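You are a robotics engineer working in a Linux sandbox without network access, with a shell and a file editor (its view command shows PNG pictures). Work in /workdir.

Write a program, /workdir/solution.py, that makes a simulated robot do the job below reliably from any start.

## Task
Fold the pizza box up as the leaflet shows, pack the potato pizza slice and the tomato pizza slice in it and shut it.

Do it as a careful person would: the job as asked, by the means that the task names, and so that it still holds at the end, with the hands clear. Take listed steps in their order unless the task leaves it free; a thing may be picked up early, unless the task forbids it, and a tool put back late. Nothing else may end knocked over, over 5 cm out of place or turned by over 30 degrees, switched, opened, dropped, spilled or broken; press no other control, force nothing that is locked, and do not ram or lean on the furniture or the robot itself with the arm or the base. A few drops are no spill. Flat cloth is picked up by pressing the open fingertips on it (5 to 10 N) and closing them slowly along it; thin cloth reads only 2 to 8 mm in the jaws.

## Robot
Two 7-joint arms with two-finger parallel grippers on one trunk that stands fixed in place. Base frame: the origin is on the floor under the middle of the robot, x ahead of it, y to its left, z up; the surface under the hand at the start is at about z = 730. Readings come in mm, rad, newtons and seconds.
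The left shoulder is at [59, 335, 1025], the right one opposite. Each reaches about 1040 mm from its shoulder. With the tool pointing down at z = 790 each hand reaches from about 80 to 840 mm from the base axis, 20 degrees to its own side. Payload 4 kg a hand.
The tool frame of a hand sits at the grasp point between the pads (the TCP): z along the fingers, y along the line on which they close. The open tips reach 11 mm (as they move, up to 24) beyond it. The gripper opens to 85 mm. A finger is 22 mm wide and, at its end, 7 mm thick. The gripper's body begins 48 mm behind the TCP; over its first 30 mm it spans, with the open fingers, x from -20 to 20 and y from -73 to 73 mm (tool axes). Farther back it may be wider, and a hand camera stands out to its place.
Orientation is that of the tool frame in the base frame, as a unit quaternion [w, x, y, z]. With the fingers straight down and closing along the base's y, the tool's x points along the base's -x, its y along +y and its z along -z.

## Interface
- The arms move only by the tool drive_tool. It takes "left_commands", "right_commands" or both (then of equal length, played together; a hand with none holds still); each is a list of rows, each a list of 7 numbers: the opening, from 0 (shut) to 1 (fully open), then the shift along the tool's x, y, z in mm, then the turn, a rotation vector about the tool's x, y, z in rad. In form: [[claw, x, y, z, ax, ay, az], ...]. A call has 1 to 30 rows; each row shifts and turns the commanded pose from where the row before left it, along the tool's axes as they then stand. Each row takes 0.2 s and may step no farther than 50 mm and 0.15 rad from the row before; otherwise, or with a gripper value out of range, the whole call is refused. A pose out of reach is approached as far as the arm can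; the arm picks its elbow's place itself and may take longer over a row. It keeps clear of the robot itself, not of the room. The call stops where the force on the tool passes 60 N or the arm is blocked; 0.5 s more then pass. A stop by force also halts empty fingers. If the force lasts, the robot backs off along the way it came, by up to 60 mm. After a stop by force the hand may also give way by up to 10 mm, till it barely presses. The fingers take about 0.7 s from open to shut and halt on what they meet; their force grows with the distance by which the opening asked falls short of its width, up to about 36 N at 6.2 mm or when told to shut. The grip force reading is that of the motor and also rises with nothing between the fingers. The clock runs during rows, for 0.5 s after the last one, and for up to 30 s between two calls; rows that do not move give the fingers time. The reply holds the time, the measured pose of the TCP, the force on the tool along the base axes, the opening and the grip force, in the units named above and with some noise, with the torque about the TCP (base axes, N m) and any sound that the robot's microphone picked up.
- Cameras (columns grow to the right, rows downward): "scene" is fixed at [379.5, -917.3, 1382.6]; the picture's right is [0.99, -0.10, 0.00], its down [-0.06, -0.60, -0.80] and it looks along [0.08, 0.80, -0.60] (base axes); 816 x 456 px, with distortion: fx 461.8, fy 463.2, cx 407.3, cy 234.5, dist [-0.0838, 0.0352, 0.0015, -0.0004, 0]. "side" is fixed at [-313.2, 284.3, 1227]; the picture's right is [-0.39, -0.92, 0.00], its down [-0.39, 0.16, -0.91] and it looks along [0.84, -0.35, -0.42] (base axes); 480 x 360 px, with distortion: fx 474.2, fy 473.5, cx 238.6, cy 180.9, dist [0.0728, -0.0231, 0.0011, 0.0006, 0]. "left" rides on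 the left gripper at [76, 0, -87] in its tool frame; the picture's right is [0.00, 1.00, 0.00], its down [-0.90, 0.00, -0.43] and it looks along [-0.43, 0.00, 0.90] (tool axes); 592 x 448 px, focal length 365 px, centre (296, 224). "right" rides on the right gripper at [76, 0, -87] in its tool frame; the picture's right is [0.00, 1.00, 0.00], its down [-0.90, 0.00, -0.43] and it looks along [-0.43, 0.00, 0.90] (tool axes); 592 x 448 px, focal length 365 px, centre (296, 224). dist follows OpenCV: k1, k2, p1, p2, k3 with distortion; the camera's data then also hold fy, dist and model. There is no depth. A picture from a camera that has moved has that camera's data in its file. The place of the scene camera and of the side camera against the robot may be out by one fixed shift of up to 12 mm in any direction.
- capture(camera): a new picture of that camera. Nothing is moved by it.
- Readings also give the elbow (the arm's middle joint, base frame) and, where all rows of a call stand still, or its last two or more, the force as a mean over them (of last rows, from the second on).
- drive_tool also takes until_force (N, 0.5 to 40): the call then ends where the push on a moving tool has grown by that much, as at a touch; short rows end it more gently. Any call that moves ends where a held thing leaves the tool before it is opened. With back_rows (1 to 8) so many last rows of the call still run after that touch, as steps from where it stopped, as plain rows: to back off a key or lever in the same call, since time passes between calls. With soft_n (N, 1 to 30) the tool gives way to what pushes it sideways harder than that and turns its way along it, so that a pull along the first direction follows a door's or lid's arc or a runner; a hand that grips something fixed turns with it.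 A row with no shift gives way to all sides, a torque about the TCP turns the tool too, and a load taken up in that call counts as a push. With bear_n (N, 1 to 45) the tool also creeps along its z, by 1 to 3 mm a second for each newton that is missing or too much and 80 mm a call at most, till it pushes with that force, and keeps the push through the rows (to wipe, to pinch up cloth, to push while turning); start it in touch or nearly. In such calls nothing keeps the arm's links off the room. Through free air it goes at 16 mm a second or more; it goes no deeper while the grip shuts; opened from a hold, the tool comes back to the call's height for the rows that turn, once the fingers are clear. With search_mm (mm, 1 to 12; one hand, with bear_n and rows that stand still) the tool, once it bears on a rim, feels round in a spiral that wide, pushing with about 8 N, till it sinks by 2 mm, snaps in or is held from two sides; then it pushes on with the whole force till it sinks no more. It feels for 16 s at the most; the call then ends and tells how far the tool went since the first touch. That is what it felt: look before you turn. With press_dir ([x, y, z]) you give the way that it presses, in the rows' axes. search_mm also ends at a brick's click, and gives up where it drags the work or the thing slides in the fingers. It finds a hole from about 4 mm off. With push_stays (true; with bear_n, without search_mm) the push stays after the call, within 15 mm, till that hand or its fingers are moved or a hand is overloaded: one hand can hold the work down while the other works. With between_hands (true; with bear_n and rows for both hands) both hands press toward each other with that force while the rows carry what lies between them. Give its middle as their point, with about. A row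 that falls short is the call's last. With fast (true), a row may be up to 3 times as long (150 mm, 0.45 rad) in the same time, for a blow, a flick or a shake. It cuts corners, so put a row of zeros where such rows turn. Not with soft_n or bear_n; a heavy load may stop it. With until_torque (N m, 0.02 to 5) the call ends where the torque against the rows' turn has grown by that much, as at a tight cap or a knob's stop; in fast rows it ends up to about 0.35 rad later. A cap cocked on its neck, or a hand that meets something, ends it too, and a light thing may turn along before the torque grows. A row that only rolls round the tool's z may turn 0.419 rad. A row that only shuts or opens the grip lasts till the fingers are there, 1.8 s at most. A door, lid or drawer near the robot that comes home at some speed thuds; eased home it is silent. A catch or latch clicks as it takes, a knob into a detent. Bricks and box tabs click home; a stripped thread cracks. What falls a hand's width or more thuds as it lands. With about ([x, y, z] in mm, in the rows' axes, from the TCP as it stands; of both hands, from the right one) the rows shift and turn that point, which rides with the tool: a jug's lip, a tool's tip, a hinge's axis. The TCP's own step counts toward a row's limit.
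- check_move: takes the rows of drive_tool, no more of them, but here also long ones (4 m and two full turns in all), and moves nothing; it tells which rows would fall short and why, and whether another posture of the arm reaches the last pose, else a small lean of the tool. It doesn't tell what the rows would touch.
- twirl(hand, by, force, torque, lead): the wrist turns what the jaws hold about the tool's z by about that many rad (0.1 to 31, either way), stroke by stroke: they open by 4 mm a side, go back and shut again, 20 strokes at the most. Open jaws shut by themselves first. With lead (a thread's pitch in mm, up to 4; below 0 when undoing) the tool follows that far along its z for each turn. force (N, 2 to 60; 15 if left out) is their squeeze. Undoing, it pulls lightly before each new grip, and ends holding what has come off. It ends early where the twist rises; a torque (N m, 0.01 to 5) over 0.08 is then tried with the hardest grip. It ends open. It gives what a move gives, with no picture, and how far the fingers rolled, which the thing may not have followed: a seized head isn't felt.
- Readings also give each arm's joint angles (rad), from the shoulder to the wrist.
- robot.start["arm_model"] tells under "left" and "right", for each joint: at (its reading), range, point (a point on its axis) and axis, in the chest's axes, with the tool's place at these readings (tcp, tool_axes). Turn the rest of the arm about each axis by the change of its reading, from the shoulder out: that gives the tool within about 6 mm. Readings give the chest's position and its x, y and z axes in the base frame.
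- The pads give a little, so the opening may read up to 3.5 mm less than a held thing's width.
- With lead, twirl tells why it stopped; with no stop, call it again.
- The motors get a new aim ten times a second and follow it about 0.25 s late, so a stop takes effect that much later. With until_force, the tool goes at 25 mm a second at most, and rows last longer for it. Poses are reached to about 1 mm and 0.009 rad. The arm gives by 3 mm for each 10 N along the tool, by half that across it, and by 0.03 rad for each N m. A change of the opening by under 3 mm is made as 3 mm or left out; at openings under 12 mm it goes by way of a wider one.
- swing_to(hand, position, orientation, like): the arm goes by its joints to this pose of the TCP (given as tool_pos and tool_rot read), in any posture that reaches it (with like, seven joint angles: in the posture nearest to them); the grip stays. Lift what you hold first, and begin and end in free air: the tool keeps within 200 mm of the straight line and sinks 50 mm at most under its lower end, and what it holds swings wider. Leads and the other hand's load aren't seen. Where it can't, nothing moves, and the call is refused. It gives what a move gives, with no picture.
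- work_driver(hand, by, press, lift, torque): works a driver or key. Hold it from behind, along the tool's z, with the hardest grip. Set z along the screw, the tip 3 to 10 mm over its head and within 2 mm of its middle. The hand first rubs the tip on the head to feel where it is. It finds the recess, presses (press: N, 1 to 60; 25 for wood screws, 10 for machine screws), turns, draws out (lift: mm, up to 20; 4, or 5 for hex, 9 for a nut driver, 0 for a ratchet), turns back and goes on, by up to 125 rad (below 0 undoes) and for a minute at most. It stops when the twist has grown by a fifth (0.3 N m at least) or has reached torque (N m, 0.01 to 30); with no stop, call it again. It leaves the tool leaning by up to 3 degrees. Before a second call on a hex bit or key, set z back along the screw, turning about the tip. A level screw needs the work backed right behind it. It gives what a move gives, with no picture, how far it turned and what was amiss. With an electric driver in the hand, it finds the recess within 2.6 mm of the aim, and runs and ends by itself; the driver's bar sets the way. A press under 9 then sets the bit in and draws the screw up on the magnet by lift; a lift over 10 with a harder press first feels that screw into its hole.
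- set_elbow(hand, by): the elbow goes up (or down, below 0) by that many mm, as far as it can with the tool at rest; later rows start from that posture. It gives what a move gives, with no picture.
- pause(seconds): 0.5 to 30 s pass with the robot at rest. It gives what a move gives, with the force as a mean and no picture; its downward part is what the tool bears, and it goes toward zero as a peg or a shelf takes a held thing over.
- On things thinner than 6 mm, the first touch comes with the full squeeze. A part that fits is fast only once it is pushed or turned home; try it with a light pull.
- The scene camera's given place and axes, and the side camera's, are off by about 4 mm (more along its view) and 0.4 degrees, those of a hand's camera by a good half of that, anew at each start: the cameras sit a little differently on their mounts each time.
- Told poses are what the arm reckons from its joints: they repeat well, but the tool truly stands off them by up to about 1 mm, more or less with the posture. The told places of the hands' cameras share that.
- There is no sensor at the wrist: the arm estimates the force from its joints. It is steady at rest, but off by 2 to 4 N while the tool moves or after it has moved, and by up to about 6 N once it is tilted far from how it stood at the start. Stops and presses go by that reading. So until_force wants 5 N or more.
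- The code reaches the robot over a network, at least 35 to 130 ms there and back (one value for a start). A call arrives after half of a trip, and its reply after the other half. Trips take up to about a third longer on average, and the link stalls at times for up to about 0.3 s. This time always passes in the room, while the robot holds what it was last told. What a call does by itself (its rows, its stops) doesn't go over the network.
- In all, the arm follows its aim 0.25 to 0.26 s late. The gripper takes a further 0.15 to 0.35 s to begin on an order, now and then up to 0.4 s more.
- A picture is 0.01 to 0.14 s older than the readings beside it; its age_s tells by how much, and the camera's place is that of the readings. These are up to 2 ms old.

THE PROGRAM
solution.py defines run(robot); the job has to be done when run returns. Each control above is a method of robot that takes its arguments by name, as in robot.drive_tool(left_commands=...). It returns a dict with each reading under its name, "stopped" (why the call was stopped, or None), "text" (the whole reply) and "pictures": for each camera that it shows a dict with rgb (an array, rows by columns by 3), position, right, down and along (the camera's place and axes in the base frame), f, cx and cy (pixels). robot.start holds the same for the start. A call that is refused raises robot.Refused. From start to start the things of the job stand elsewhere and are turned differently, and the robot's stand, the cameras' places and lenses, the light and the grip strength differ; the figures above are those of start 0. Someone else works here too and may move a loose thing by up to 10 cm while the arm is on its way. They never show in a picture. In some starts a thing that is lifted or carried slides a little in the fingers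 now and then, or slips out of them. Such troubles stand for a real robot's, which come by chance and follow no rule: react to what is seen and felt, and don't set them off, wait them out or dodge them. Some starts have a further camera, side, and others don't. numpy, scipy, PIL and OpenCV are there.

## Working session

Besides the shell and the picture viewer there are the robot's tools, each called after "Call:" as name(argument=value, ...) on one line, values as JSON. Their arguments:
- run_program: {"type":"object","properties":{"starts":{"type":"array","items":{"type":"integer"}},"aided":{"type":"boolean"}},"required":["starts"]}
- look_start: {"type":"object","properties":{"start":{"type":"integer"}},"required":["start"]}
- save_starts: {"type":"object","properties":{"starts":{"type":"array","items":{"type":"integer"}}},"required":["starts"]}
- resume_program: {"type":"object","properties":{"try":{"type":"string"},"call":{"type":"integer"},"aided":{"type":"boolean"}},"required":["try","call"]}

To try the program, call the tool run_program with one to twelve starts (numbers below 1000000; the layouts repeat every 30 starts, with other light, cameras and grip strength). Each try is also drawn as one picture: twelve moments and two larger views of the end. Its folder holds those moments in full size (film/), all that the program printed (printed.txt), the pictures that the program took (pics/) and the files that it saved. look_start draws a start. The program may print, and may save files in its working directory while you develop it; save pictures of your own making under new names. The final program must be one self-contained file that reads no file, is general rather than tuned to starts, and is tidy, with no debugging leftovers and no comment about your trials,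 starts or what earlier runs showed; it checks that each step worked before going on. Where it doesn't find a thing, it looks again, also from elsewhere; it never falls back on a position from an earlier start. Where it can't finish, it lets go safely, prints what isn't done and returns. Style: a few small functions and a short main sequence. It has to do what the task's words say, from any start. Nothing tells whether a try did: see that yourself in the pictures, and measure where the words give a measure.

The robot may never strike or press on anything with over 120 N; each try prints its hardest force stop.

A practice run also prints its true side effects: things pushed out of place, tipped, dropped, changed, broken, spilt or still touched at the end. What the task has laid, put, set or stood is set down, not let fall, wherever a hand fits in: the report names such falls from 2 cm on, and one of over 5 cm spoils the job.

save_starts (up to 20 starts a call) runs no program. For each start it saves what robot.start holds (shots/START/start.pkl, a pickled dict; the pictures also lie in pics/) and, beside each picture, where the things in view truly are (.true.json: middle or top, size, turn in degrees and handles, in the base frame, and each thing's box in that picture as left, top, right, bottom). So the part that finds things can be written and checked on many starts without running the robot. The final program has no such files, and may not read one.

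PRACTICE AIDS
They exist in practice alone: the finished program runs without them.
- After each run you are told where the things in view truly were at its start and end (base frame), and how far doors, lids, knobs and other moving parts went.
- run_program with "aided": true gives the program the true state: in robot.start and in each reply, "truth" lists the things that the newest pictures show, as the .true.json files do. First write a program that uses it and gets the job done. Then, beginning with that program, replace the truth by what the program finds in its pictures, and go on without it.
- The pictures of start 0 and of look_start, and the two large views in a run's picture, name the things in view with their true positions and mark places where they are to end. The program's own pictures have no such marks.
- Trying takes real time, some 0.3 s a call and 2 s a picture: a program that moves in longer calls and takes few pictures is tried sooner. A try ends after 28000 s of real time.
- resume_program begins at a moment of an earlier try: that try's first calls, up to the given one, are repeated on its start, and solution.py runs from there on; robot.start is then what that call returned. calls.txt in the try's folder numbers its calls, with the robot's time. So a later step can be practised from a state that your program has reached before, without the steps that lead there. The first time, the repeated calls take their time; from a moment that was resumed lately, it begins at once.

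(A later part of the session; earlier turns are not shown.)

View /workdir/v/scenes0.png

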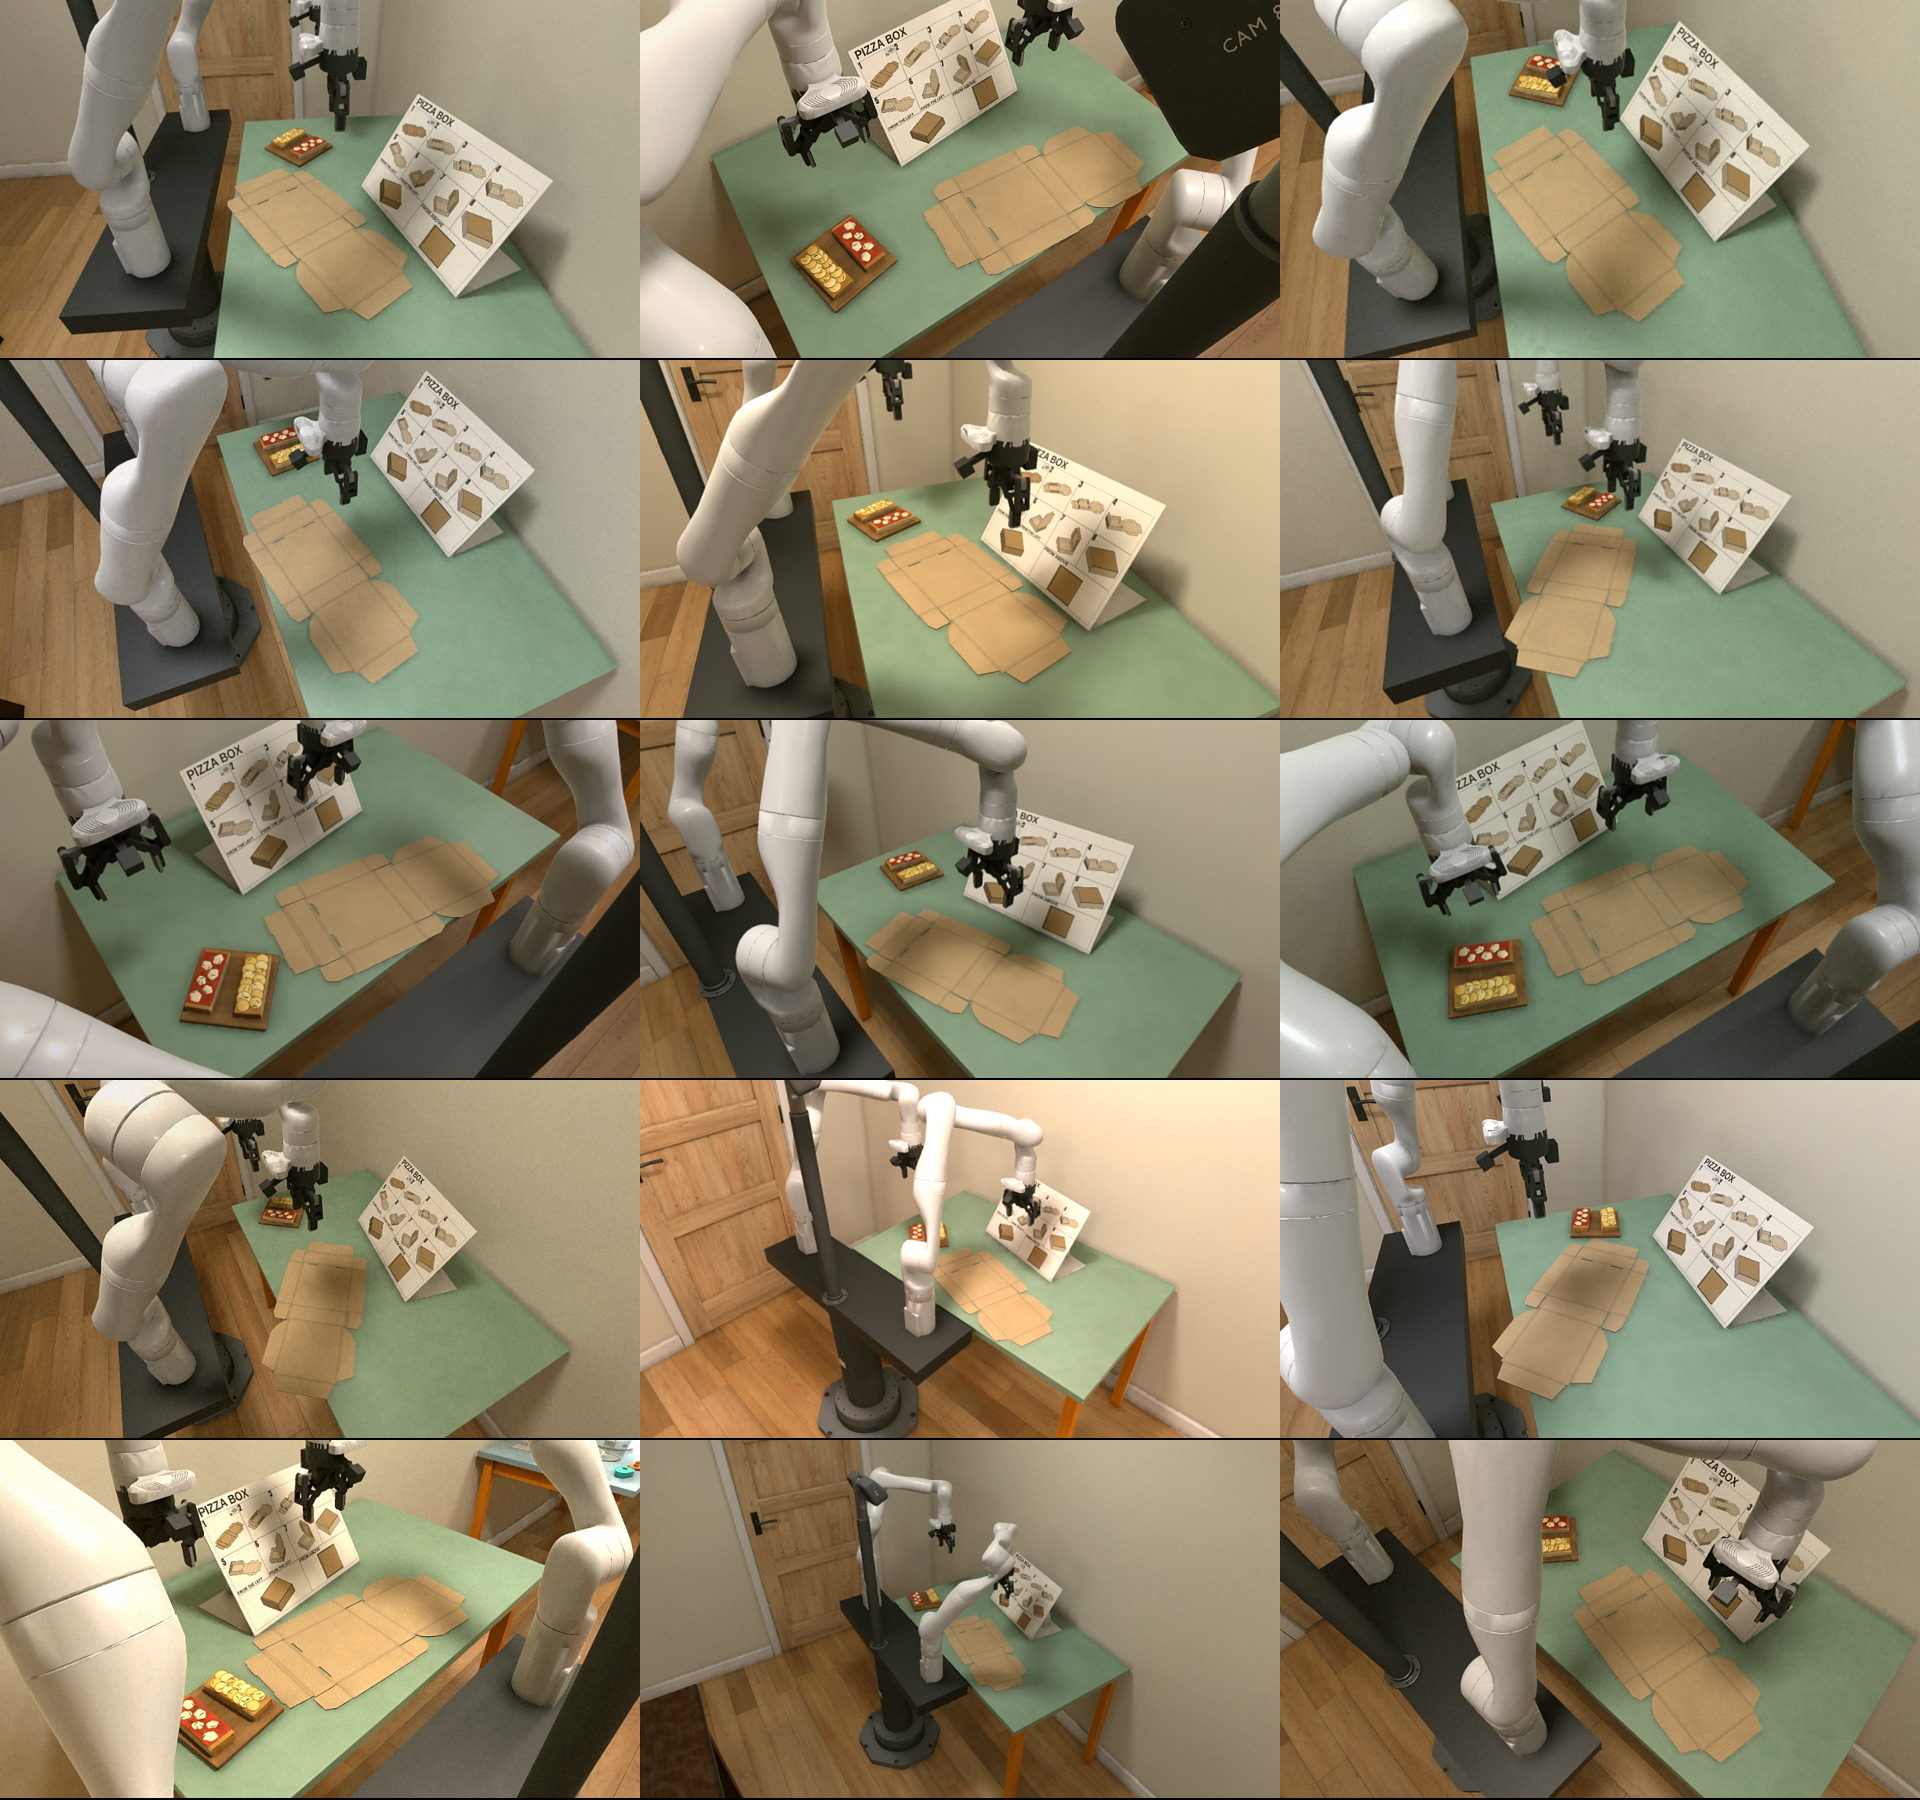

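View /workdir/v/scenes15.png

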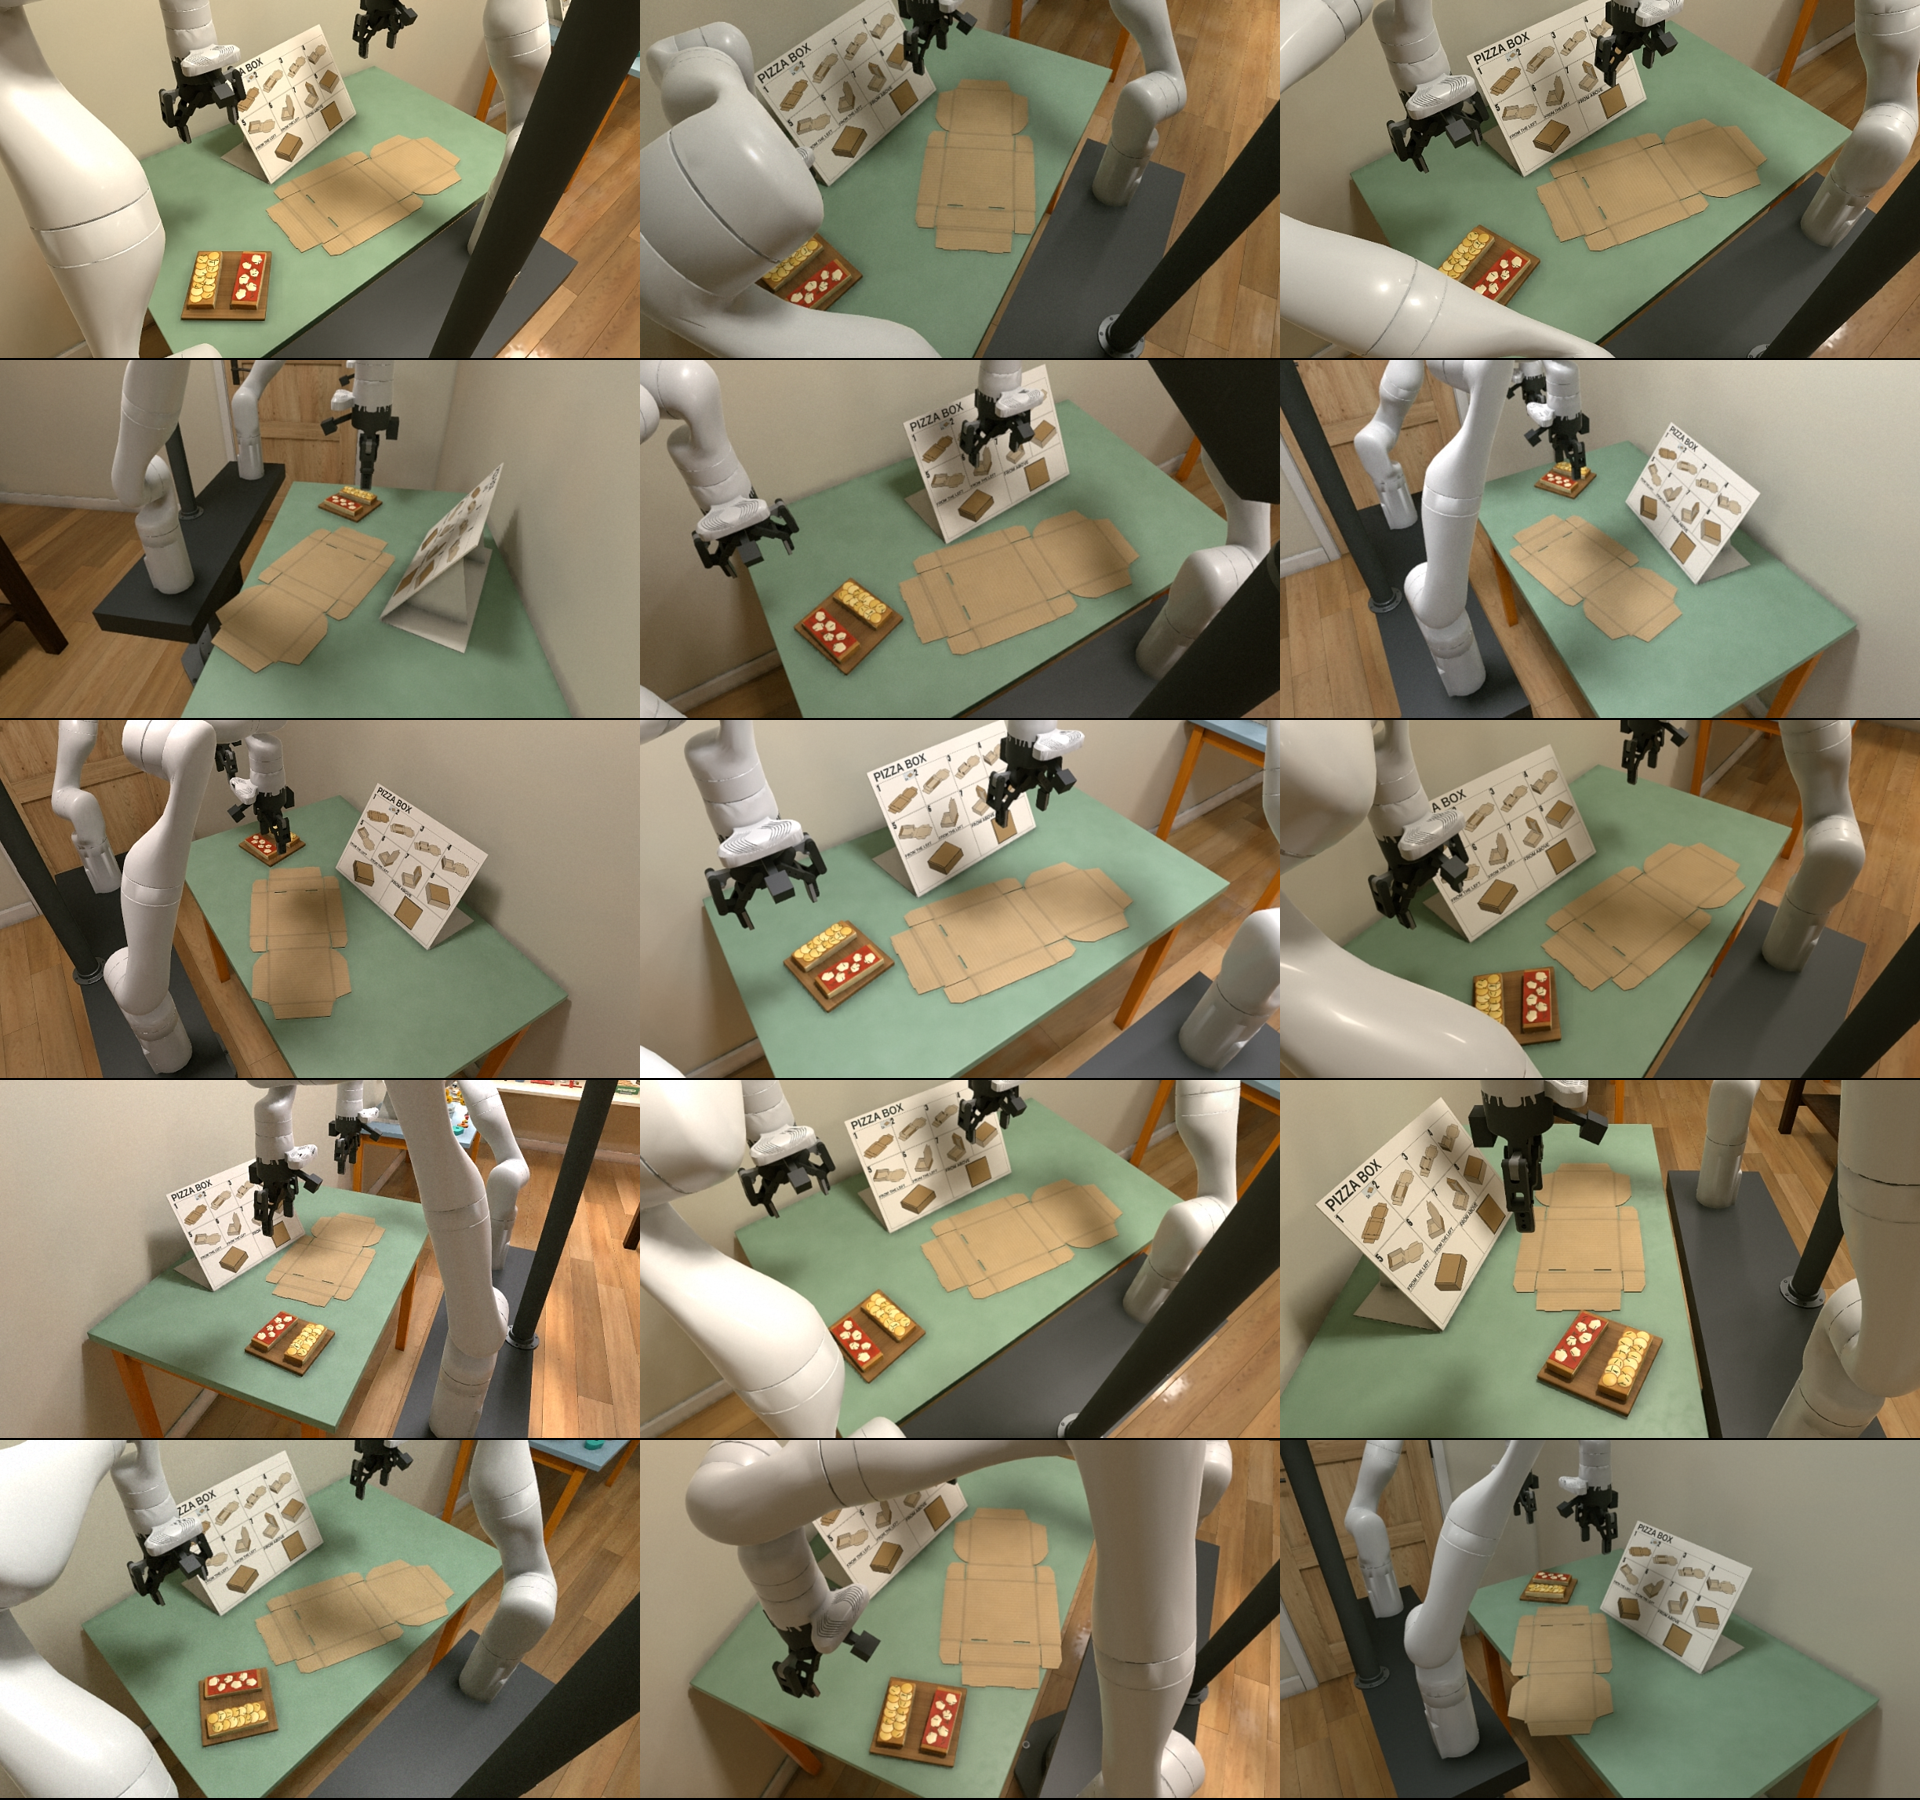

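View /workdir/v/s0.png

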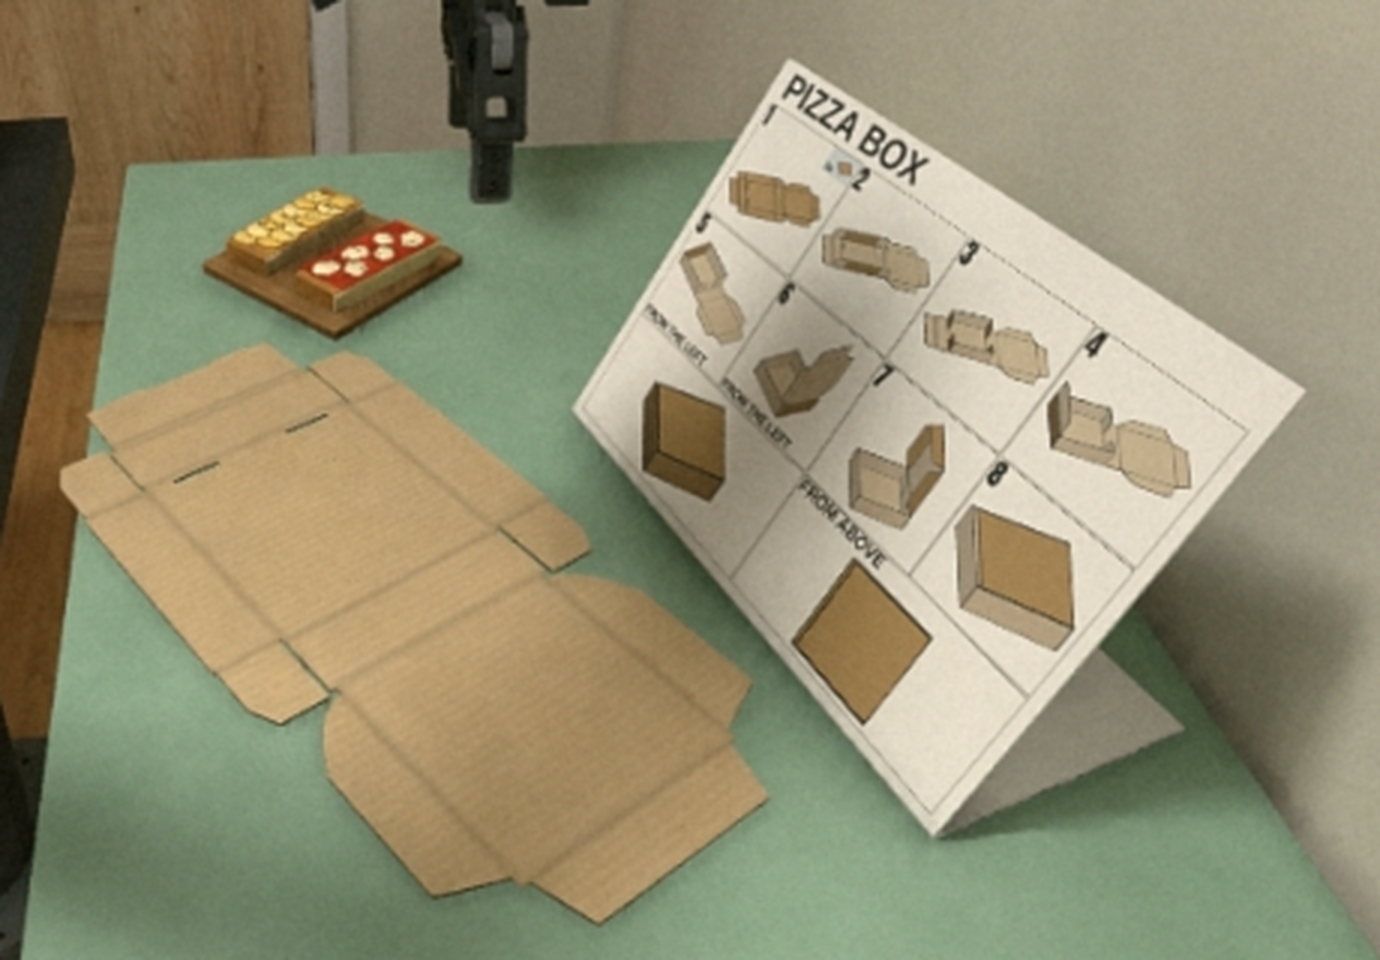

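```bash
cd /workdir; cat > truth.py <<'E'
import json,glob,pickle,numpy as np
def truth(s):
    T={}
    for f in sorted(glob.glob(f'shots/{s}/pics/*.true.json')):
        for t in json.load(open(f))['things']:
            T.setdefault(t['name'],t)
    return T
if __name__=='__main__':
    names=set()
    for s in range(30):
        T=truth(s); names|=set(T)
        d=pickle.load(open(f'shots/{s}/start.pkl','rb'))
        def f(n):
            t=T.get(n)
            return f"{t['centre'][0]:.0f},{t['centre'][1]:.0f},{t['centre'][2]:.0f} y{t['yaw']:.0f} {t['size']}" if t else None
        print(s,'box',f('pizza box'),'| pot',f('potato pizza slice'),'| tom',f('tomato pizza slice'),'| leaf',f('pizza box leaflet'), '| board', f('small serving board'), d['left_tool_pos'],d['right_tool_pos'],d['chest position'])
    print(names)
    # box frame
    for s in (0,1,5):
        T=truth(s); b=T['pizza box']; c=np.array(b['centre']); a=np.radians(b['yaw'])
        R=np.array([[np.cos(a),np.sin(a),0],[-np.sin(a),np.cos(a),0],[0,0,1]])
        print(s)
        for n,t in T.items():
            if 'pivot' in t: print(' ',n,'c',(R@(np.array(t['centre'])-c)).round(0),'piv',(R@(np.array(t['pivot'])-c)).round(0),'ax',(R@t['axis']).round(1),t['shut_open'],[(R@(np.array(h)-c)).round(0) for h in t.get('handles',[])])
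E
python3 truth.py
```

```text
0 box 398,-179,731 y-149 [173.0, 183.0, 3.0] | pot 396,178,754 y-45 [52.0, 130.0, 24.0] | tom 457,112,754 y-50 [52.0, 130.0, 24.0] | leaf 751,-258,863 y-73 [420.0, 193.0, 265.0] | board 427,145,736 y-47 [165.0, 165.0, 12.0] [508.5, 191.9, 1030.4] [495.7, -221.8, 1029.5] [0.1, -0.0, 1024.8]
1 box 366,-233,731 y175 [173.0, 183.0, 3.0] | pot 443,205,754 y-77 [52.0, 130.0, 24.0] | tom 461,117,754 y-82 [52.0, 130.0, 24.0] | leaf 732,-266,863 y-82 [420.0, 193.0, 265.0] | board 452,161,736 y-79 [165.0, 165.0, 12.0] [448.5, 99.6, 1062.1] [475.9, -341.8, 1043.3] [0.1, 0.2, 1024.8]
2 box 411,-180,731 y-156 [173.0, 183.0, 3.0] | pot 416,159,754 y61 [52.0, 130.0, 24.0] | tom 462,236,754 y56 [52.0, 130.0, 24.0] | leaf 758,-177,863 y-75 [420.0, 193.0, 265.0] | board 439,198,736 y59 [165.0, 165.0, 12.0] [420.3, 186.9, 1067.8] [509.3, -189.6, 1004.9] [-0.0, 0.1, 1024.8]
3 box 418,-243,731 y-167 [173.0, 183.0, 3.0] | pot 481,109,754 y98 [52.0, 130.0, 24.0] | tom 471,198,754 y93 [52.0, 130.0, 24.0] | leaf None | board 476,154,736 y96 [165.0, 165.0, 12.0] [436.4, 145.1, 1047.0] [482.3, -250.7, 987.8] [-0.0, 0.0, 1025.0]
4 box 474,-157,731 y-165 [173.0, 183.0, 3.0] | pot 354,201,754 y-65 [52.0, 130.0, 24.0] | tom 390,119,754 y-70 [52.0, 130.0, 24.0] | leaf 749,-226,863 y-79 [420.0, 193.0, 265.0] | board 372,160,736 y-67 [165.0, 165.0, 12.0] [433.3, 153.8, 1065.7] [539.2, -319.5, 987.6] [-0.1, 0.0, 1024.9]
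5 box 438,-254,731 y144 [173.0, 183.0, 3.0] | pot 558,90,754 y-56 [52.0, 130.0, 24.0] | tom 606,14,754 y-61 [52.0, 130.0, 24.0] | leaf None | board 582,52,736 y-58 [165.0, 165.0, 12.0] [456.0, 58.8, 1005.6] [498.2, -335.5, 983.0] [0.0, -0.1, 1024.9]
6 box 377,-134,731 y169 [173.0, 183.0, 3.0] | pot 356,158,754 y47 [52.0, 130.0, 24.0] | tom 420,221,754 y42 [52.0, 130.0, 24.0] | leaf 698,-151,863 y-83 [420.0, 193.0, 265.0] | board 388,189,736 y45 [165.0, 165.0, 12.0] [474.8, 265.3, 1029.4] [523.7, -143.5, 973.9] [0.1, 0.0, 1024.7]
7 box 433,-268,731 y-163 [173.0, 183.0, 3.0] | pot 592,60,754 y85 [52.0, 130.0, 24.0] | tom 603,149,754 y80 [52.0, 130.0, 24.0] | leaf 783,-298,863 y-78 [420.0, 193.0, 265.0] | board None [471.5, 566.6, 1011.8] [502.5, -374.3, 964.3] [0.1, 0.0, 1024.7]
8 box 477,-117,731 y177 [173.0, 183.0, 3.0] | pot 441,232,754 y-17 [52.0, 130.0, 24.0] | tom 526,202,754 y-22 [52.0, 130.0, 24.0] | leaf None | board 483,217,736 y-19 [165.0, 165.0, 12.0] [510.8, 184.9, 962.3] [518.2, -163.6, 993.7] [0.1, 0.0, 1024.7]
9 box 538,-248,731 y144 [173.0, 183.0, 3.0] | pot 588,201,754 y-124 [52.0, 130.0, 24.0] | tom 535,128,754 y-129 [52.0, 130.0, 24.0] | leaf None | board 562,164,736 y-126 [165.0, 165.0, 12.0] [450.2, 96.4, 1029.4] [476.2, -261.3, 1056.0] [-0.0, -0.0, 1024.9]
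10 box 380,-301,731 y164 [173.0, 183.0, 3.0] | pot 487,15,754 y141 [52.0, 130.0, 24.0] | tom 419,74,754 y136 [52.0, 130.0, 24.0] | leaf 702,-332,863 y-104 [420.0, 193.0, 265.0] | board 453,44,736 y139 [165.0, 165.0, 12.0] [374.6, 32.5, 1037.9] [494.0, -385.8, 990.3] [-0.0, 0.1, 1024.8]
11 box 505,9,731 y139 [173.0, 183.0, 3.0] | pot 655,275,754 y163 [52.0, 130.0, 24.0] | tom 570,303,754 y158 [52.0, 130.0, 24.0] | leaf None | board 613,289,736 y161 [165.0, 165.0, 12.0] [453.5, 381.0, 1044.8] [374.0, -42.3, 1029.9] [-0.0, 0.0, 1024.6]
12 box 425,-170,731 y174 [173.0, 183.0, 3.0] | pot 445,90,754 y99 [52.0, 130.0, 24.0] | tom 433,179,754 y94 [52.0, 130.0, 24.0] | leaf 696,-245,863 y-82 [420.0, 193.0, 265.0] | board 439,135,736 y97 [165.0, 165.0, 12.0] [525.8, 137.3, 1003.7] [550.7, -244.6, 974.2] [-0.0, 0.1, 1024.8]
13 box 381,-224,731 y169 [173.0, 183.0, 3.0] | pot 368,209,754 y169 [52.0, 130.0, 24.0] | tom 280,229,754 y164 [52.0, 130.0, 24.0] | leaf 726,-170,863 y-96 [420.0, 193.0, 265.0] | board 324,219,736 y167 [165.0, 165.0, 12.0] [430.0, 161.7, 1062.3] [471.9, -269.6, 1013.0] [-0.1, 0.1, 1024.8]
14 box 449,-344,731 y168 [173.0, 183.0, 3.0] | pot 447,23,754 y51 [52.0, 130.0, 24.0] | tom 506,91,754 y46 [52.0, 130.0, 24.0] | leaf None | board 476,57,736 y49 [165.0, 165.0, 12.0] [456.8, 54.6, 1018.4] [432.0, -517.3, 1072.3] [-0.1, -0.2, 1024.8]
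15 box 393,-208,731 y176 [173.0, 183.0, 3.0] | pot 379,197,754 y-127 [52.0, 130.0, 24.0] | tom 323,127,754 y-132 [52.0, 130.0, 24.0] | leaf 701,-255,863 y-75 [420.0, 193.0, 265.0] | board 351,162,736 y-129 [165.0, 165.0, 12.0] [450.3, 94.2, 1045.5] [500.2, -377.3, 1044.1] [0.0, -0.1, 1024.8]
16 box 359,-224,731 y-157 [173.0, 183.0, 3.0] | pot 598,166,754 y168 [52.0, 130.0, 24.0] | tom 511,188,754 y163 [52.0, 130.0, 24.0] | leaf 727,-257,863 y-98 [420.0, 193.0, 265.0] | board 554,177,736 y166 [165.0, 165.0, 12.0] [517.5, 165.6, 980.4] [483.9, -247.2, 1027.9] [-0.1, -0.2, 1024.7]
17 box 422,-81,731 y165 [173.0, 183.0, 3.0] | pot 474,309,754 y-158 [52.0, 130.0, 24.0] | tom 390,278,754 y-163 [52.0, 130.0, 24.0] | leaf 703,-110,863 y-86 [420.0, 193.0, 265.0] | board 432,293,736 y-160 [165.0, 165.0, 12.0] [474.0, 265.1, 1033.7] [450.2, -92.7, 1035.0] [0.1, -0.1, 1024.7]
18 box 440,-203,731 y153 [173.0, 183.0, 3.0] | pot 494,187,754 y-118 [52.0, 130.0, 24.0] | tom 449,109,754 y-123 [52.0, 130.0, 24.0] | leaf 742,-214,863 y-111 [420.0, 193.0, 265.0] | board 472,148,736 y-120 [165.0, 165.0, 12.0] [513.2, 179.0, 1037.4] [521.6, -251.7, 1027.3] [-0.2, -0.0, 1024.8]
19 box 390,-150,731 y172 [173.0, 183.0, 3.0] | pot 475,126,754 y112 [52.0, 130.0, 24.0] | tom 444,211,754 y107 [52.0, 130.0, 24.0] | leaf 658,-316,863 y-84 [420.0, 193.0, 265.0] | board 459,169,736 y110 [165.0, 165.0, 12.0] [476.0, 261.8, 1002.5] [501.9, -210.8, 999.3] [-0.1, -0.0, 1024.8]
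20 box 463,-88,731 y-167 [173.0, 183.0, 3.0] | pot 658,297,754 y-146 [52.0, 130.0, 24.0] | tom 582,248,754 y-151 [52.0, 130.0, 24.0] | leaf None | board 620,272,736 y-148 [165.0, 165.0, 12.0] [544.7, 310.7, 982.9] [443.9, -119.3, 1058.0] [0.1, -0.2, 1024.8]
21 box 520,-71,731 y154 [173.0, 183.0, 3.0] | pot 639,263,754 y-162 [52.0, 130.0, 24.0] | tom 553,238,754 y-167 [52.0, 130.0, 24.0] | leaf None | board 596,251,736 y-164 [165.0, 165.0, 12.0] [474.4, 265.3, 1032.5] [448.1, -103.1, 1039.0] [0.0, 0.0, 1024.6]
22 box 500,-177,731 y171 [173.0, 183.0, 3.0] | pot 652,134,754 y-168 [52.0, 130.0, 24.0] | tom 563,118,754 y-173 [52.0, 130.0, 24.0] | leaf None | board 607,126,736 y-170 [165.0, 165.0, 12.0] [504.7, 200.4, 1029.7] [492.1, -231.3, 1026.3] [-0.1, 0.0, 1024.8]
23 box 390,-239,731 y168 [173.0, 183.0, 3.0] | pot 486,115,754 y-135 [52.0, 130.0, 24.0] | tom 420,54,754 y-140 [52.0, 130.0, 24.0] | leaf 714,-202,863 y-97 [420.0, 193.0, 265.0] | board 453,84,736 y-137 [165.0, 165.0, 12.0] [528.7, 126.6, 1010.8] [490.3, -436.0, 988.4] [-0.1, 0.1, 1024.7]
24 box 539,-120,731 y-178 [173.0, 183.0, 3.0] | pot 428,242,754 y-3 [52.0, 130.0, 24.0] | tom 518,233,754 y-8 [52.0, 130.0, 24.0] | leaf None | board 473,237,736 y-5 [165.0, 165.0, 12.0] [491.7, 231.4, 1066.7] [502.7, -207.1, 1034.2] [-0.2, 0.0, 1024.7]
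25 box 415,-196,731 y170 [173.0, 183.0, 3.0] | pot 382,163,754 y102 [52.0, 130.0, 24.0] | tom 367,252,754 y97 [52.0, 130.0, 24.0] | leaf 701,-183,863 y-91 [420.0, 193.0, 265.0] | board 375,207,736 y100 [165.0, 165.0, 12.0] [494.0, 225.8, 1066.9] [504.3, -202.7, 1017.4] [0.2, 0.0, 1024.9]
26 box 391,-158,731 y-180 [173.0, 183.0, 3.0] | pot 302,172,754 y-23 [52.0, 130.0, 24.0] | tom 384,134,754 y-28 [52.0, 130.0, 24.0] | leaf 689,-131,863 y-101 [420.0, 193.0, 265.0] | board 343,153,736 y-25 [165.0, 165.0, 12.0] [434.7, 148.4, 1056.4] [480.5, -254.2, 1013.0] [-0.1, -0.0, 1024.9]
27 box 451,-241,731 y160 [173.0, 183.0, 3.0] | pot 384,127,754 y-29 [52.0, 130.0, 24.0] | tom 461,81,754 y-34 [52.0, 130.0, 24.0] | leaf None | board 422,104,736 y-31 [165.0, 165.0, 12.0] [536.4, 86.0, 1022.4] [519.5, -444.8, 1005.1] [0.0, 0.1, 1024.9]
28 box 377,-30,731 y-159 [173.0, 183.0, 3.0] | pot 472,300,754 y-164 [52.0, 130.0, 24.0] | tom 385,278,754 y-169 [52.0, 130.0, 24.0] | leaf 729,-149,863 y-102 [420.0, 193.0, 265.0] | board 429,289,736 y-166 [165.0, 165.0, 12.0] [515.2, 358.1, 1018.0] [525.2, -134.9, 1018.2] [0.1, -0.1, 1025.0]
29 box 442,-124,731 y149 [173.0, 183.0, 3.0] | pot 528,131,754 y49 [52.0, 130.0, 24.0] | tom 590,197,754 y44 [52.0, 130.0, 24.0] | leaf 745,-238,863 y-85 [420.0, 193.0, 265.0] | board 559,164,736 y47 [165.0, 165.0, 12.0] [504.1, 203.5, 997.1] [501.0, -212.2, 1053.1] [0.1, -0.0, 1024.9]
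{'pizza box inside', 'pizza box right front ear', 'pizza box lid flap', 'pizza box inner wall', 'potato pizza slice', 'pizza box', 'pizza box left lid wing', 'pizza box right side', 'pizza box leaflet', 'pizza box left back ear', 'pizza box lid', 'pizza box front wall', 'pizza box wall top', 'pizza box right lid wing', 'tomato pizza slice', 'pizza box back wall', 'pizza box left side', 'small serving board', 'pizza box left front ear', 'pizza box right back ear'}
0
  pizza box left back ear c [-113.  115.    0.] piv [-113.   88.    0.] ax [1. 0. 0.] [90.0, 0.0] [array([-102.,  137.,    0.])]
  pizza box back wall c [ -1. 116.   0.] piv [-1. 92.  0.] ax [1. 0. 0.] [90.0, 0.0] []
  pizza box left side c [-112.   -0.    0.] piv [-87.  -0.   0.] ax [-0.  1.  0.] [90.0, 0.0] []
  pizza box left lid wing c [-103.  231.    0.] piv [-84. 228.   0.] ax [-0.  1.  0.] [90.0, 0.0] [array([-117.,  242.,    0.])]
  pizza box lid c [ -2. 228.   0.] piv [ -1. 142.   0.] ax [1. 0. 0.] [90.0, 0.0] []
  pizza box right back ear c [111. 117.   0.] piv [111.  88.   0.] ax [1. 0. 0.] [90.0, 0.0] [array([106., 138.,   0.])]
  pizza box right side c [111.   1.   0.] piv [86. -0.  0.] ax [ 0. -1.  0.] [90.0, 0.0] []
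  pizza box left front ear c [-111. -119.    0.] piv [-112.  -89.    0.] ax [-1. -0.  0.] [90.0, 0.0] [array([-101., -141.,    0.])]
  pizza box front wall c [   1. -117.    0.] piv [ -0. -92.   0.] ax [-1. -0.  0.] [90.0, 0.0] []
  pizza box right lid wing c [100. 232.   0.] piv [ 80. 228.   0.] ax [ 0. -1.  0.] [90.0, 0.0] [array([115., 244.,   0.])]
1
  pizza box left back ear c [-113.  116.    0.] piv [-113.   88.    0.] ax [1. 0. 0.] [90.0, 0.0] [array([-102.,  138.,    0.])]
  pizza box left side c [-112.    0.    0.] piv [-87.  -1.   0.] ax [-0.  1.  0.] [90.0, 0.0] []
  pizza box back wall c [ -1. 117.   0.] piv [-1. 92.  0.] ax [1. 0. 0.] [90.0, 0.0] []
  pizza box left lid wing c [-104.  232.    0.] piv [-83. 229.   0.] ax [-0.  1.  0.] [90.0, 0.0] [array([-118.,  243.,    0.])]
  pizza box lid c [ -2. 229.   0.] piv [ -1. 142.   0.] ax [1. 0. 0.] [90.0, 0.0] []
  pizza box inner wall c [   0. -173.    0.] piv [  -0. -148.    0.] ax [-1. -0.  0.] [90.0, 0.0] [array([   1., -190.,    0.])]
  pizza box left front ear c [-111. -118.    0.] piv [-113.  -88.    0.] ax [-1. -0.  0.] [90.0, 0.0] [array([-101., -140.,    0.])]
  pizza box wall top c [   1. -144.    0.] piv [   0. -142.    0.] ax [-1. -0.  0.] [90.0, 0.0] []
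  pizza box right back ear c [110. 117.   0.] piv [112.  89.   0.] ax [1. 0. 0.] [90.0, 0.0] [array([106., 139.,   0.])]
  pizza box front wall c [   0. -116.    0.] piv [ -0. -91.   0.] ax [-1. -0.  0.] [90.0, 0.0] []
5
  pizza box left side c [-112.   -1.    0.] piv [-86.  -1.   0.] ax [-0.  1.  0.] [90.0, 0.0] []
  pizza box left back ear c [-112.  115.    0.] piv [-113.   87.    0.] ax [1. 0. 0.] [90.0, 0.0] [array([-102.,  137.,    0.])]
  pizza box back wall c [ -1. 117.   0.] piv [-0. 92.  0.] ax [1. 0. 0.] [90.0, 0.0] []
  pizza box left front ear c [-110. -119.    0.] piv [-111.  -88.    0.] ax [-1. -0.  0.] [90.0, 0.0] [array([-100., -141.,    0.])]
  pizza box front wall c [   1. -117.    0.] piv [  1. -91.   0.] ax [-1. -0.  0.] [90.0, 0.0] []
  pizza box right front ear c [ 113. -116.    0.] piv [113. -87.   0.] ax [-1. -0.  0.] [90.0, 0.0] [array([ 108., -139.,    0.])]
  pizza box wall top c [   1. -145.    0.] piv [   1. -141.    0.] ax [-1. -0.  0.] [90.0, 0.0] []
  pizza box left lid wing c [-104.  231.    0.] piv [-84. 228.   0.] ax [-0.  1.  0.] [90.0, 0.0] [array([-118.,  242.,    0.])]
  pizza box right side c [112.   1.   0.] piv [87.  1.  0.] ax [ 0. -1.  0.] [90.0, 0.0] []
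  pizza box inner wall c [   2. -173.    0.] piv [   2. -148.    0.] ax [-1. -0.  0.] [90.0, 0.0] [array([   2., -189.,    0.])]
  pizza box lid c [ -2. 229.   0.] piv [ -0. 142.   0.] ax [1. 0. 0.] [90.0, 0.0] []
```

```bash
cd /workdir; cat > lib0.py <<'E'
import numpy as np, cv2, pickle
from scipy.spatial.transform import Rotation as Rot
A=np.array
def unit(v):
    v=A(v,float); return v/np.linalg.norm(v)
def quat(R):
    q=Rot.from_matrix(R).as_quat(); return [float(q[3]),float(q[0]),float(q[1]),float(q[2])]
def mat(q): return Rot.from_quat([q[1],q[2],q[3],q[0]]).as_matrix()
def rv(v): return Rot.from_rotvec(v).as_matrix()
def frame(z,y):
    z=unit(z); y=A(y,float); y=unit(y-z*(y@z)); return np.column_stack([np.cross(y,z),y,z])
CAMP=A([76,0,-87.]); CAMA=unit([-0.4312,0,0.9023])
def cam_pose(pos,along,right):
    Rc=frame(along,right); Rt=Rc@frame(CAMA,[0,1,0]).T
    return A(pos)-Rt@CAMP,Rt
class Bot:
    def __init__(s,robot):
        s.r=robot; s.last=robot.start; s.g={h:min(1,robot.start[h+'_grip_width']/85) for h in('left','right')}; s.n=0
    def pose(s,h): return A(s.last[h+'_tool_pos'],float),mat(s.last[h+'_tool_rot'])
    def rows(s,h,way,step=40,turn=0.14):
        p,R=s.pose(h); out=[]; g0=s.g[h]
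        for w in way:
            p1=A(w[0],float); R1=R if w[1] is None else w[1]; g=g0 if len(w)<3 or w[2] is None else w[2]
            st=w[3] if len(w)>3 else step
            r=Rot.from_matrix(R.T@R1).as_rotvec()
            n=max(1,int(np.ceil(max(np.linalg.norm(p1-p)/st,np.linalg.norm(r)/turn))))
            d=(p1-p)/n
            for i in range(n):
                out.append([float(g),*map(float,R.T@d),*map(float,r/n)]); R=R@rv(r/n)
            p=p1; g0=g
        s.g[h]=g0
        return out
    def go(s,h,way,step=40,**kw):
        rows=s.rows(h,way,step)
        for i in range(0,len(rows),30):
            s.last=s.r.drive_tool(**{h+'_commands':rows[i:i+30]},**kw)
            if s.last['stopped']: print('STOP',h,s.last['stopped']); break
        p,R=s.pose(h)
        print(h,'at',p.round(1),'err',(p-way[-1][0]).round(1),'F',s.last[h+'_contact_force'],'w',s.last[h+'_grip_width'],'pics',list(s.last.get('pictures',{})))
        return s.last
    def snap(s,cam,name=None):
        r=s.r.capture(camera=cam); P=r['pictures'][cam]
        if name:
            cv2.imwrite(name+'.png',P['rgb'][...,::-1]); pickle.dump(P,open(name+'.pkl','wb'))
        return P
E
cat > main0.py <<'E'
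def run(robot):
    b=Bot(robot)
    print(robot.start['truth'][:2])
    c=A([751,-258,863.]); a=np.radians(-73); u=A([np.cos(a),np.sin(a),0]); back=A([-u[1],u[0],0])
    print(u,back)
    t=np.radians(27); up=back*np.sin(t)+A([0,0,np.cos(t)]); n=-back*np.cos(t)+A([0,0,np.sin(t)])
    c=c-back*28
    # blank from above
    for i,(x,y) in enumerate([(398,-179),(340,-70),(520,-380)]):
        p,R=cam_pose([x,y,1050],[0,0,-1],[0,1,0])
        r=b.go('right',[(p,R)])
        if i==0: print(r['text']); print(r.keys())
        b.snap('right',f'blank{i}')
    k=0
    for du,dv,d in [(0,0,330),(-140,70,170),(-45,70,170),(50,70,170),(145,70,170),(145,-10,170),(50,-10,170),(-45,-10,170),(-140,-10,170),(-100,-60,200),(60,-60,200)]:
        p,R=cam_pose(c+u*du+up*dv+n*d,-n,-u)
        b.go('right',[(p,R)])
        b.snap('right',f'leaf{k}'); k+=1
E
cat lib0.py main0.py > solution.py
```

```text
(no output)
```

Call:
run_program(starts=[0], aided=true)

```text
start 0: the program ran to its end; ended at 26 s after 28 calls; force stops 0; side effects: none; picture: runs/003_start0/film.png
truly, at the start (base frame, mm): pizza box middle [398.0, -179.0, 731.0], turned -149.0 degrees; potato pizza slice middle [396.0, 178.0, 754.0], turned -45.0 degrees; pizza box inside top [399.0, -180.0, 733.0], turned -149.0 degrees; tomato pizza slice middle [457.0, 112.0, 754.0], turned -50.0 degrees; pizza box left back ear middle [554.0, -220.0, 731.0], turned to 0.0 degrees (shut 90.0, open 0.0); pizza box back wall middle [459.0, -278.0, 731.0], turned to -0.0 degrees (shut 90.0, open 0.0); small serving board middle [427.0, 145.0, 736.0], turned -47.0 degrees; pizza box left side middle [494.0, -121.0, 731.0], turned to 0.0 degrees (shut 90.0, open 0.0); pizza box leaflet middle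 [751.0, -258.0, 863.0], turned -73.0 degrees; pizza box left lid wing middle [605.0, -324.0, 731.0], turned to 0.0 degrees (shut 90.0, open 0.0); pizza box lid middle [517.0, -374.0, 731.0], turned to 0.0 degrees (shut 90.0, open 0.0); pizza box right back ear middle [363.0, -336.0, 731.0], turned to 0.0 degrees (shut 90.0, open 0.0); pizza box right side middle [303.0, -237.0, 731.0], turned to 0.0 degrees (shut 90.0, open 0.0); pizza box left front ear middle [432.0, -20.0, 731.0], turned to -0.0 degrees (shut 90.0, open 0.0); pizza box front wall middle [337.0, -79.0, 731.0], turned to -0.0 degrees (shut 90.0, open 0.0); pizza box right lid wing middle [432.0, -429.0, 731.0], turned to 0.0 degrees (shut 90.0, open 0.0)
truly, at the end (base frame, mm): pizza box middle [398.0, -179.0, 731.0], turned -149.0 degrees; potato pizza slice middle [396.0, 178.0, 754.0], turned -45.0 degrees; pizza box inside top [399.0, -180.0, 733.0], turned -149.0 degrees; tomato pizza slice middle [457.0, 112.0, 754.0], turned -50.0 degrees; pizza box leaflet middle [751.0, -258.0, 863.0], turned -73.0 degrees; pizza box left lid wing middle [605.0, -324.0, 731.0], turned to 0.0 degrees (shut 90.0, open 0.0); pizza box lid middle [517.0, -374.0, 731.0], turned to 0.0 degrees (shut 90.0, open 0.0); pizza box lid flap middle [572.0, -465.0, 731.0], turned to 0.0 degrees (shut 90.0, open 0.0); pizza box left back ear middle [554.0, -220.0, 731.0], turned to 0.0 degrees (shut 90.0, open 0.0); pizza box back wall middle [459.0, -278.0, 731.0], turned to -0.0 degrees (shut 90.0, open 0.0); pizza box right lid wing middle [432.0, -429.0, 731.0], turned to 0.0 degrees (shut 90.0, open 0.0); small serving board middle [427.0, 145.0, 736.0], turned -47.0 degrees; pizza box left side middle [494.0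, -121.0, 731.0], turned to 0.0 degrees (shut 90.0, open 0.0); pizza box right back ear middle [363.0, -336.0, 731.0], turned to 0.0 degrees (shut 90.0, open 0.0); pizza box left front ear middle [432.0, -20.0, 731.0], turned to -0.0 degrees (shut 90.0, open 0.0); pizza box right side middle [303.0, -237.0, 731.0], turned to 0.0 degrees (shut 90.0, open 0.0)
truly, parts that move: pizza box left back ear turns from 90 (shut) to 0 (open) degrees: 0 at the start, 0 to 0 on the way, 0 at the end; pizza box back wall turns from 90 (shut) to 0 (open) degrees: -0 at the start, -0 to -0 on the way, -0 at the end; pizza box left side turns from 90 (shut) to 0 (open) degrees: 0 at the start, 0 to 0 on the way, 0 at the end; pizza box left lid wing turns from 90 (shut) to 0 (open) degrees: 0 at the start, 0 to 0 on the way, 0 at the end; pizza box lid turns from 90 (shut) to 0 (open) degrees: 0 at the start, 0 to 0 on the way, 0 at the end; pizza box right back ear turns from 90 (shut) to 0 (open) degrees: 0 at the start, 0 to 0 on the way, 0 at the end; pizza box right side turns from 90 (shut) to 0 (open) degrees: 0 at the start, 0 to 0 on the way, 0 at the end; pizza box left front ear turns from 90 (shut) to 0 (open) degrees: -0 at the start, -0 to -0 on the way, -0 at the end
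630476  0.        ] [0.95630476 0.2923717  0.        ]
right at [ 428.5 -179.3  938.3] err [-0.6 -0.3 -0.4] F [1.4, 0.9, -1.7] w 85.2 pics []
clock: 1.4
left_tool_pos: [508.4, 191.9, 1030.5]
left_tool_rot: [0.001, -0.001, 1.0, 0.0]
left_contact_force: [-0.7, -0.2, 0.9]
left_moment: [0.08, -0.13, 0.06]
left_grip_width: 85.2
left_gripper_force: 0.0
left_joint angles: [-0.11, 0.476, -0.653, 1.389, 0.29, 1.37, 2.595]
left_elbow: [247.9, 357.1, 1400.0]
right_tool_pos: [428.5, -179.3, 938.3]
right_tool_rot: [-0.22, 0.0, 0.976, -0.003]
right_contact_force: [1.4, 0.9, -1.7]
right_moment: [-0.19, 0.12, 0.51]
right_grip_width: 85.2
right_gripper_force: 0.1
right_joint angles: [-0.213, 0.845, -0.988, 1.412, 0.394, 1.58, 2.356]
right_elbow: [362.1, -404.1, 1308.2]
right joints allow a turn about the tool's z of: [6.283, -1.222]
chest position: [0.1, -0.0, 1024.8]
chest axes: [[1.0, 0.0, 0.0], [0.0, 1.0, 0.0], [0.0, 0.0, 1.0]]
dict_keys(['stopped', 'text', 'clock', 'left_tool_pos', 'left_tool_rot', 'left_contact_force', 'left_moment', 'left_grip_width', 'left_gripper_force', 'left_joint angles', 'left_elbow', 'right_tool_pos', 'right_tool_rot', 'right_contact_force', 'right_moment', 'right_grip_width', 'right_gripper_force', 'right_joint angles', 'right_elbow', "right joints allow a turn about the tool's z of", 'chest position', 'chest axes', 'truth', 'pictures'])
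right at [371.5 -70.1 939.8] err [ 0.4 -0.1  1.1] F [2.5, 1.2, -0.9] w 85.2 pics []
right at [ 550.  -381.   936.7] err [-1.1 -1.  -2. ] F [1.8, 1.9, -2.2] w 85.2 pics []
right at [ 551.  -318.9  990.8] err [-0.3  0.1  0.8] F [0.8, -0.9, 1.2] w 85.2 pics []
right at [ 677.  -134.1  980.1] err [-0.1  0.1  0.4] F [1.2, -0.6, 1.0] w 85.2 pics []
right at [ 704.6 -224.4  979.5] err [-0.3  0.6 -0.2] F [0.8, -0.4, 1.4] w 85.2 pics []
right at [ 733.8 -315.3  980.1] err [1.1 0.6 0.4] F [1.3, -1.1, 1.1] w 85.2 pics []
right at [ 760.4 -407.2  979. ] err [-0.  -0.5 -0.7] F [-0.9, -0.1, 1.8] w 85.2 pics []
right at [ 725.7 -417.5  908.6] err [-0.  -0.1  0.2] F [1.3, -0.9, 0.9] w 85.2 pics []
right at [ 698.1 -327.   908.8] err [ 0.2 -0.5  0.4] F [0.3, -1.6, 1.7] w 85.2 pics []
right at [ 669.5 -235.4  908.3] err [-0.7  0.3 -0.1] F [0.9, -0.8, 0.9] w 85.2 pics []
right at [ 642.5 -145.4  908. ] err [ 0.1 -0.6 -0.4] F [1.9, -1.1, 1.1] w 85.2 pics []
right at [ 606.9 -196.8  877.3] err [ 0.1  0.7 -0.2] F [0.2, -1.4, 1.2] w 85.2 pics []
right at [ 654.1 -350.7  876.3] err [ 0.5 -0.2 -1.2] F [0.5, -0.5, 1.7] w 85.2 pics []
```

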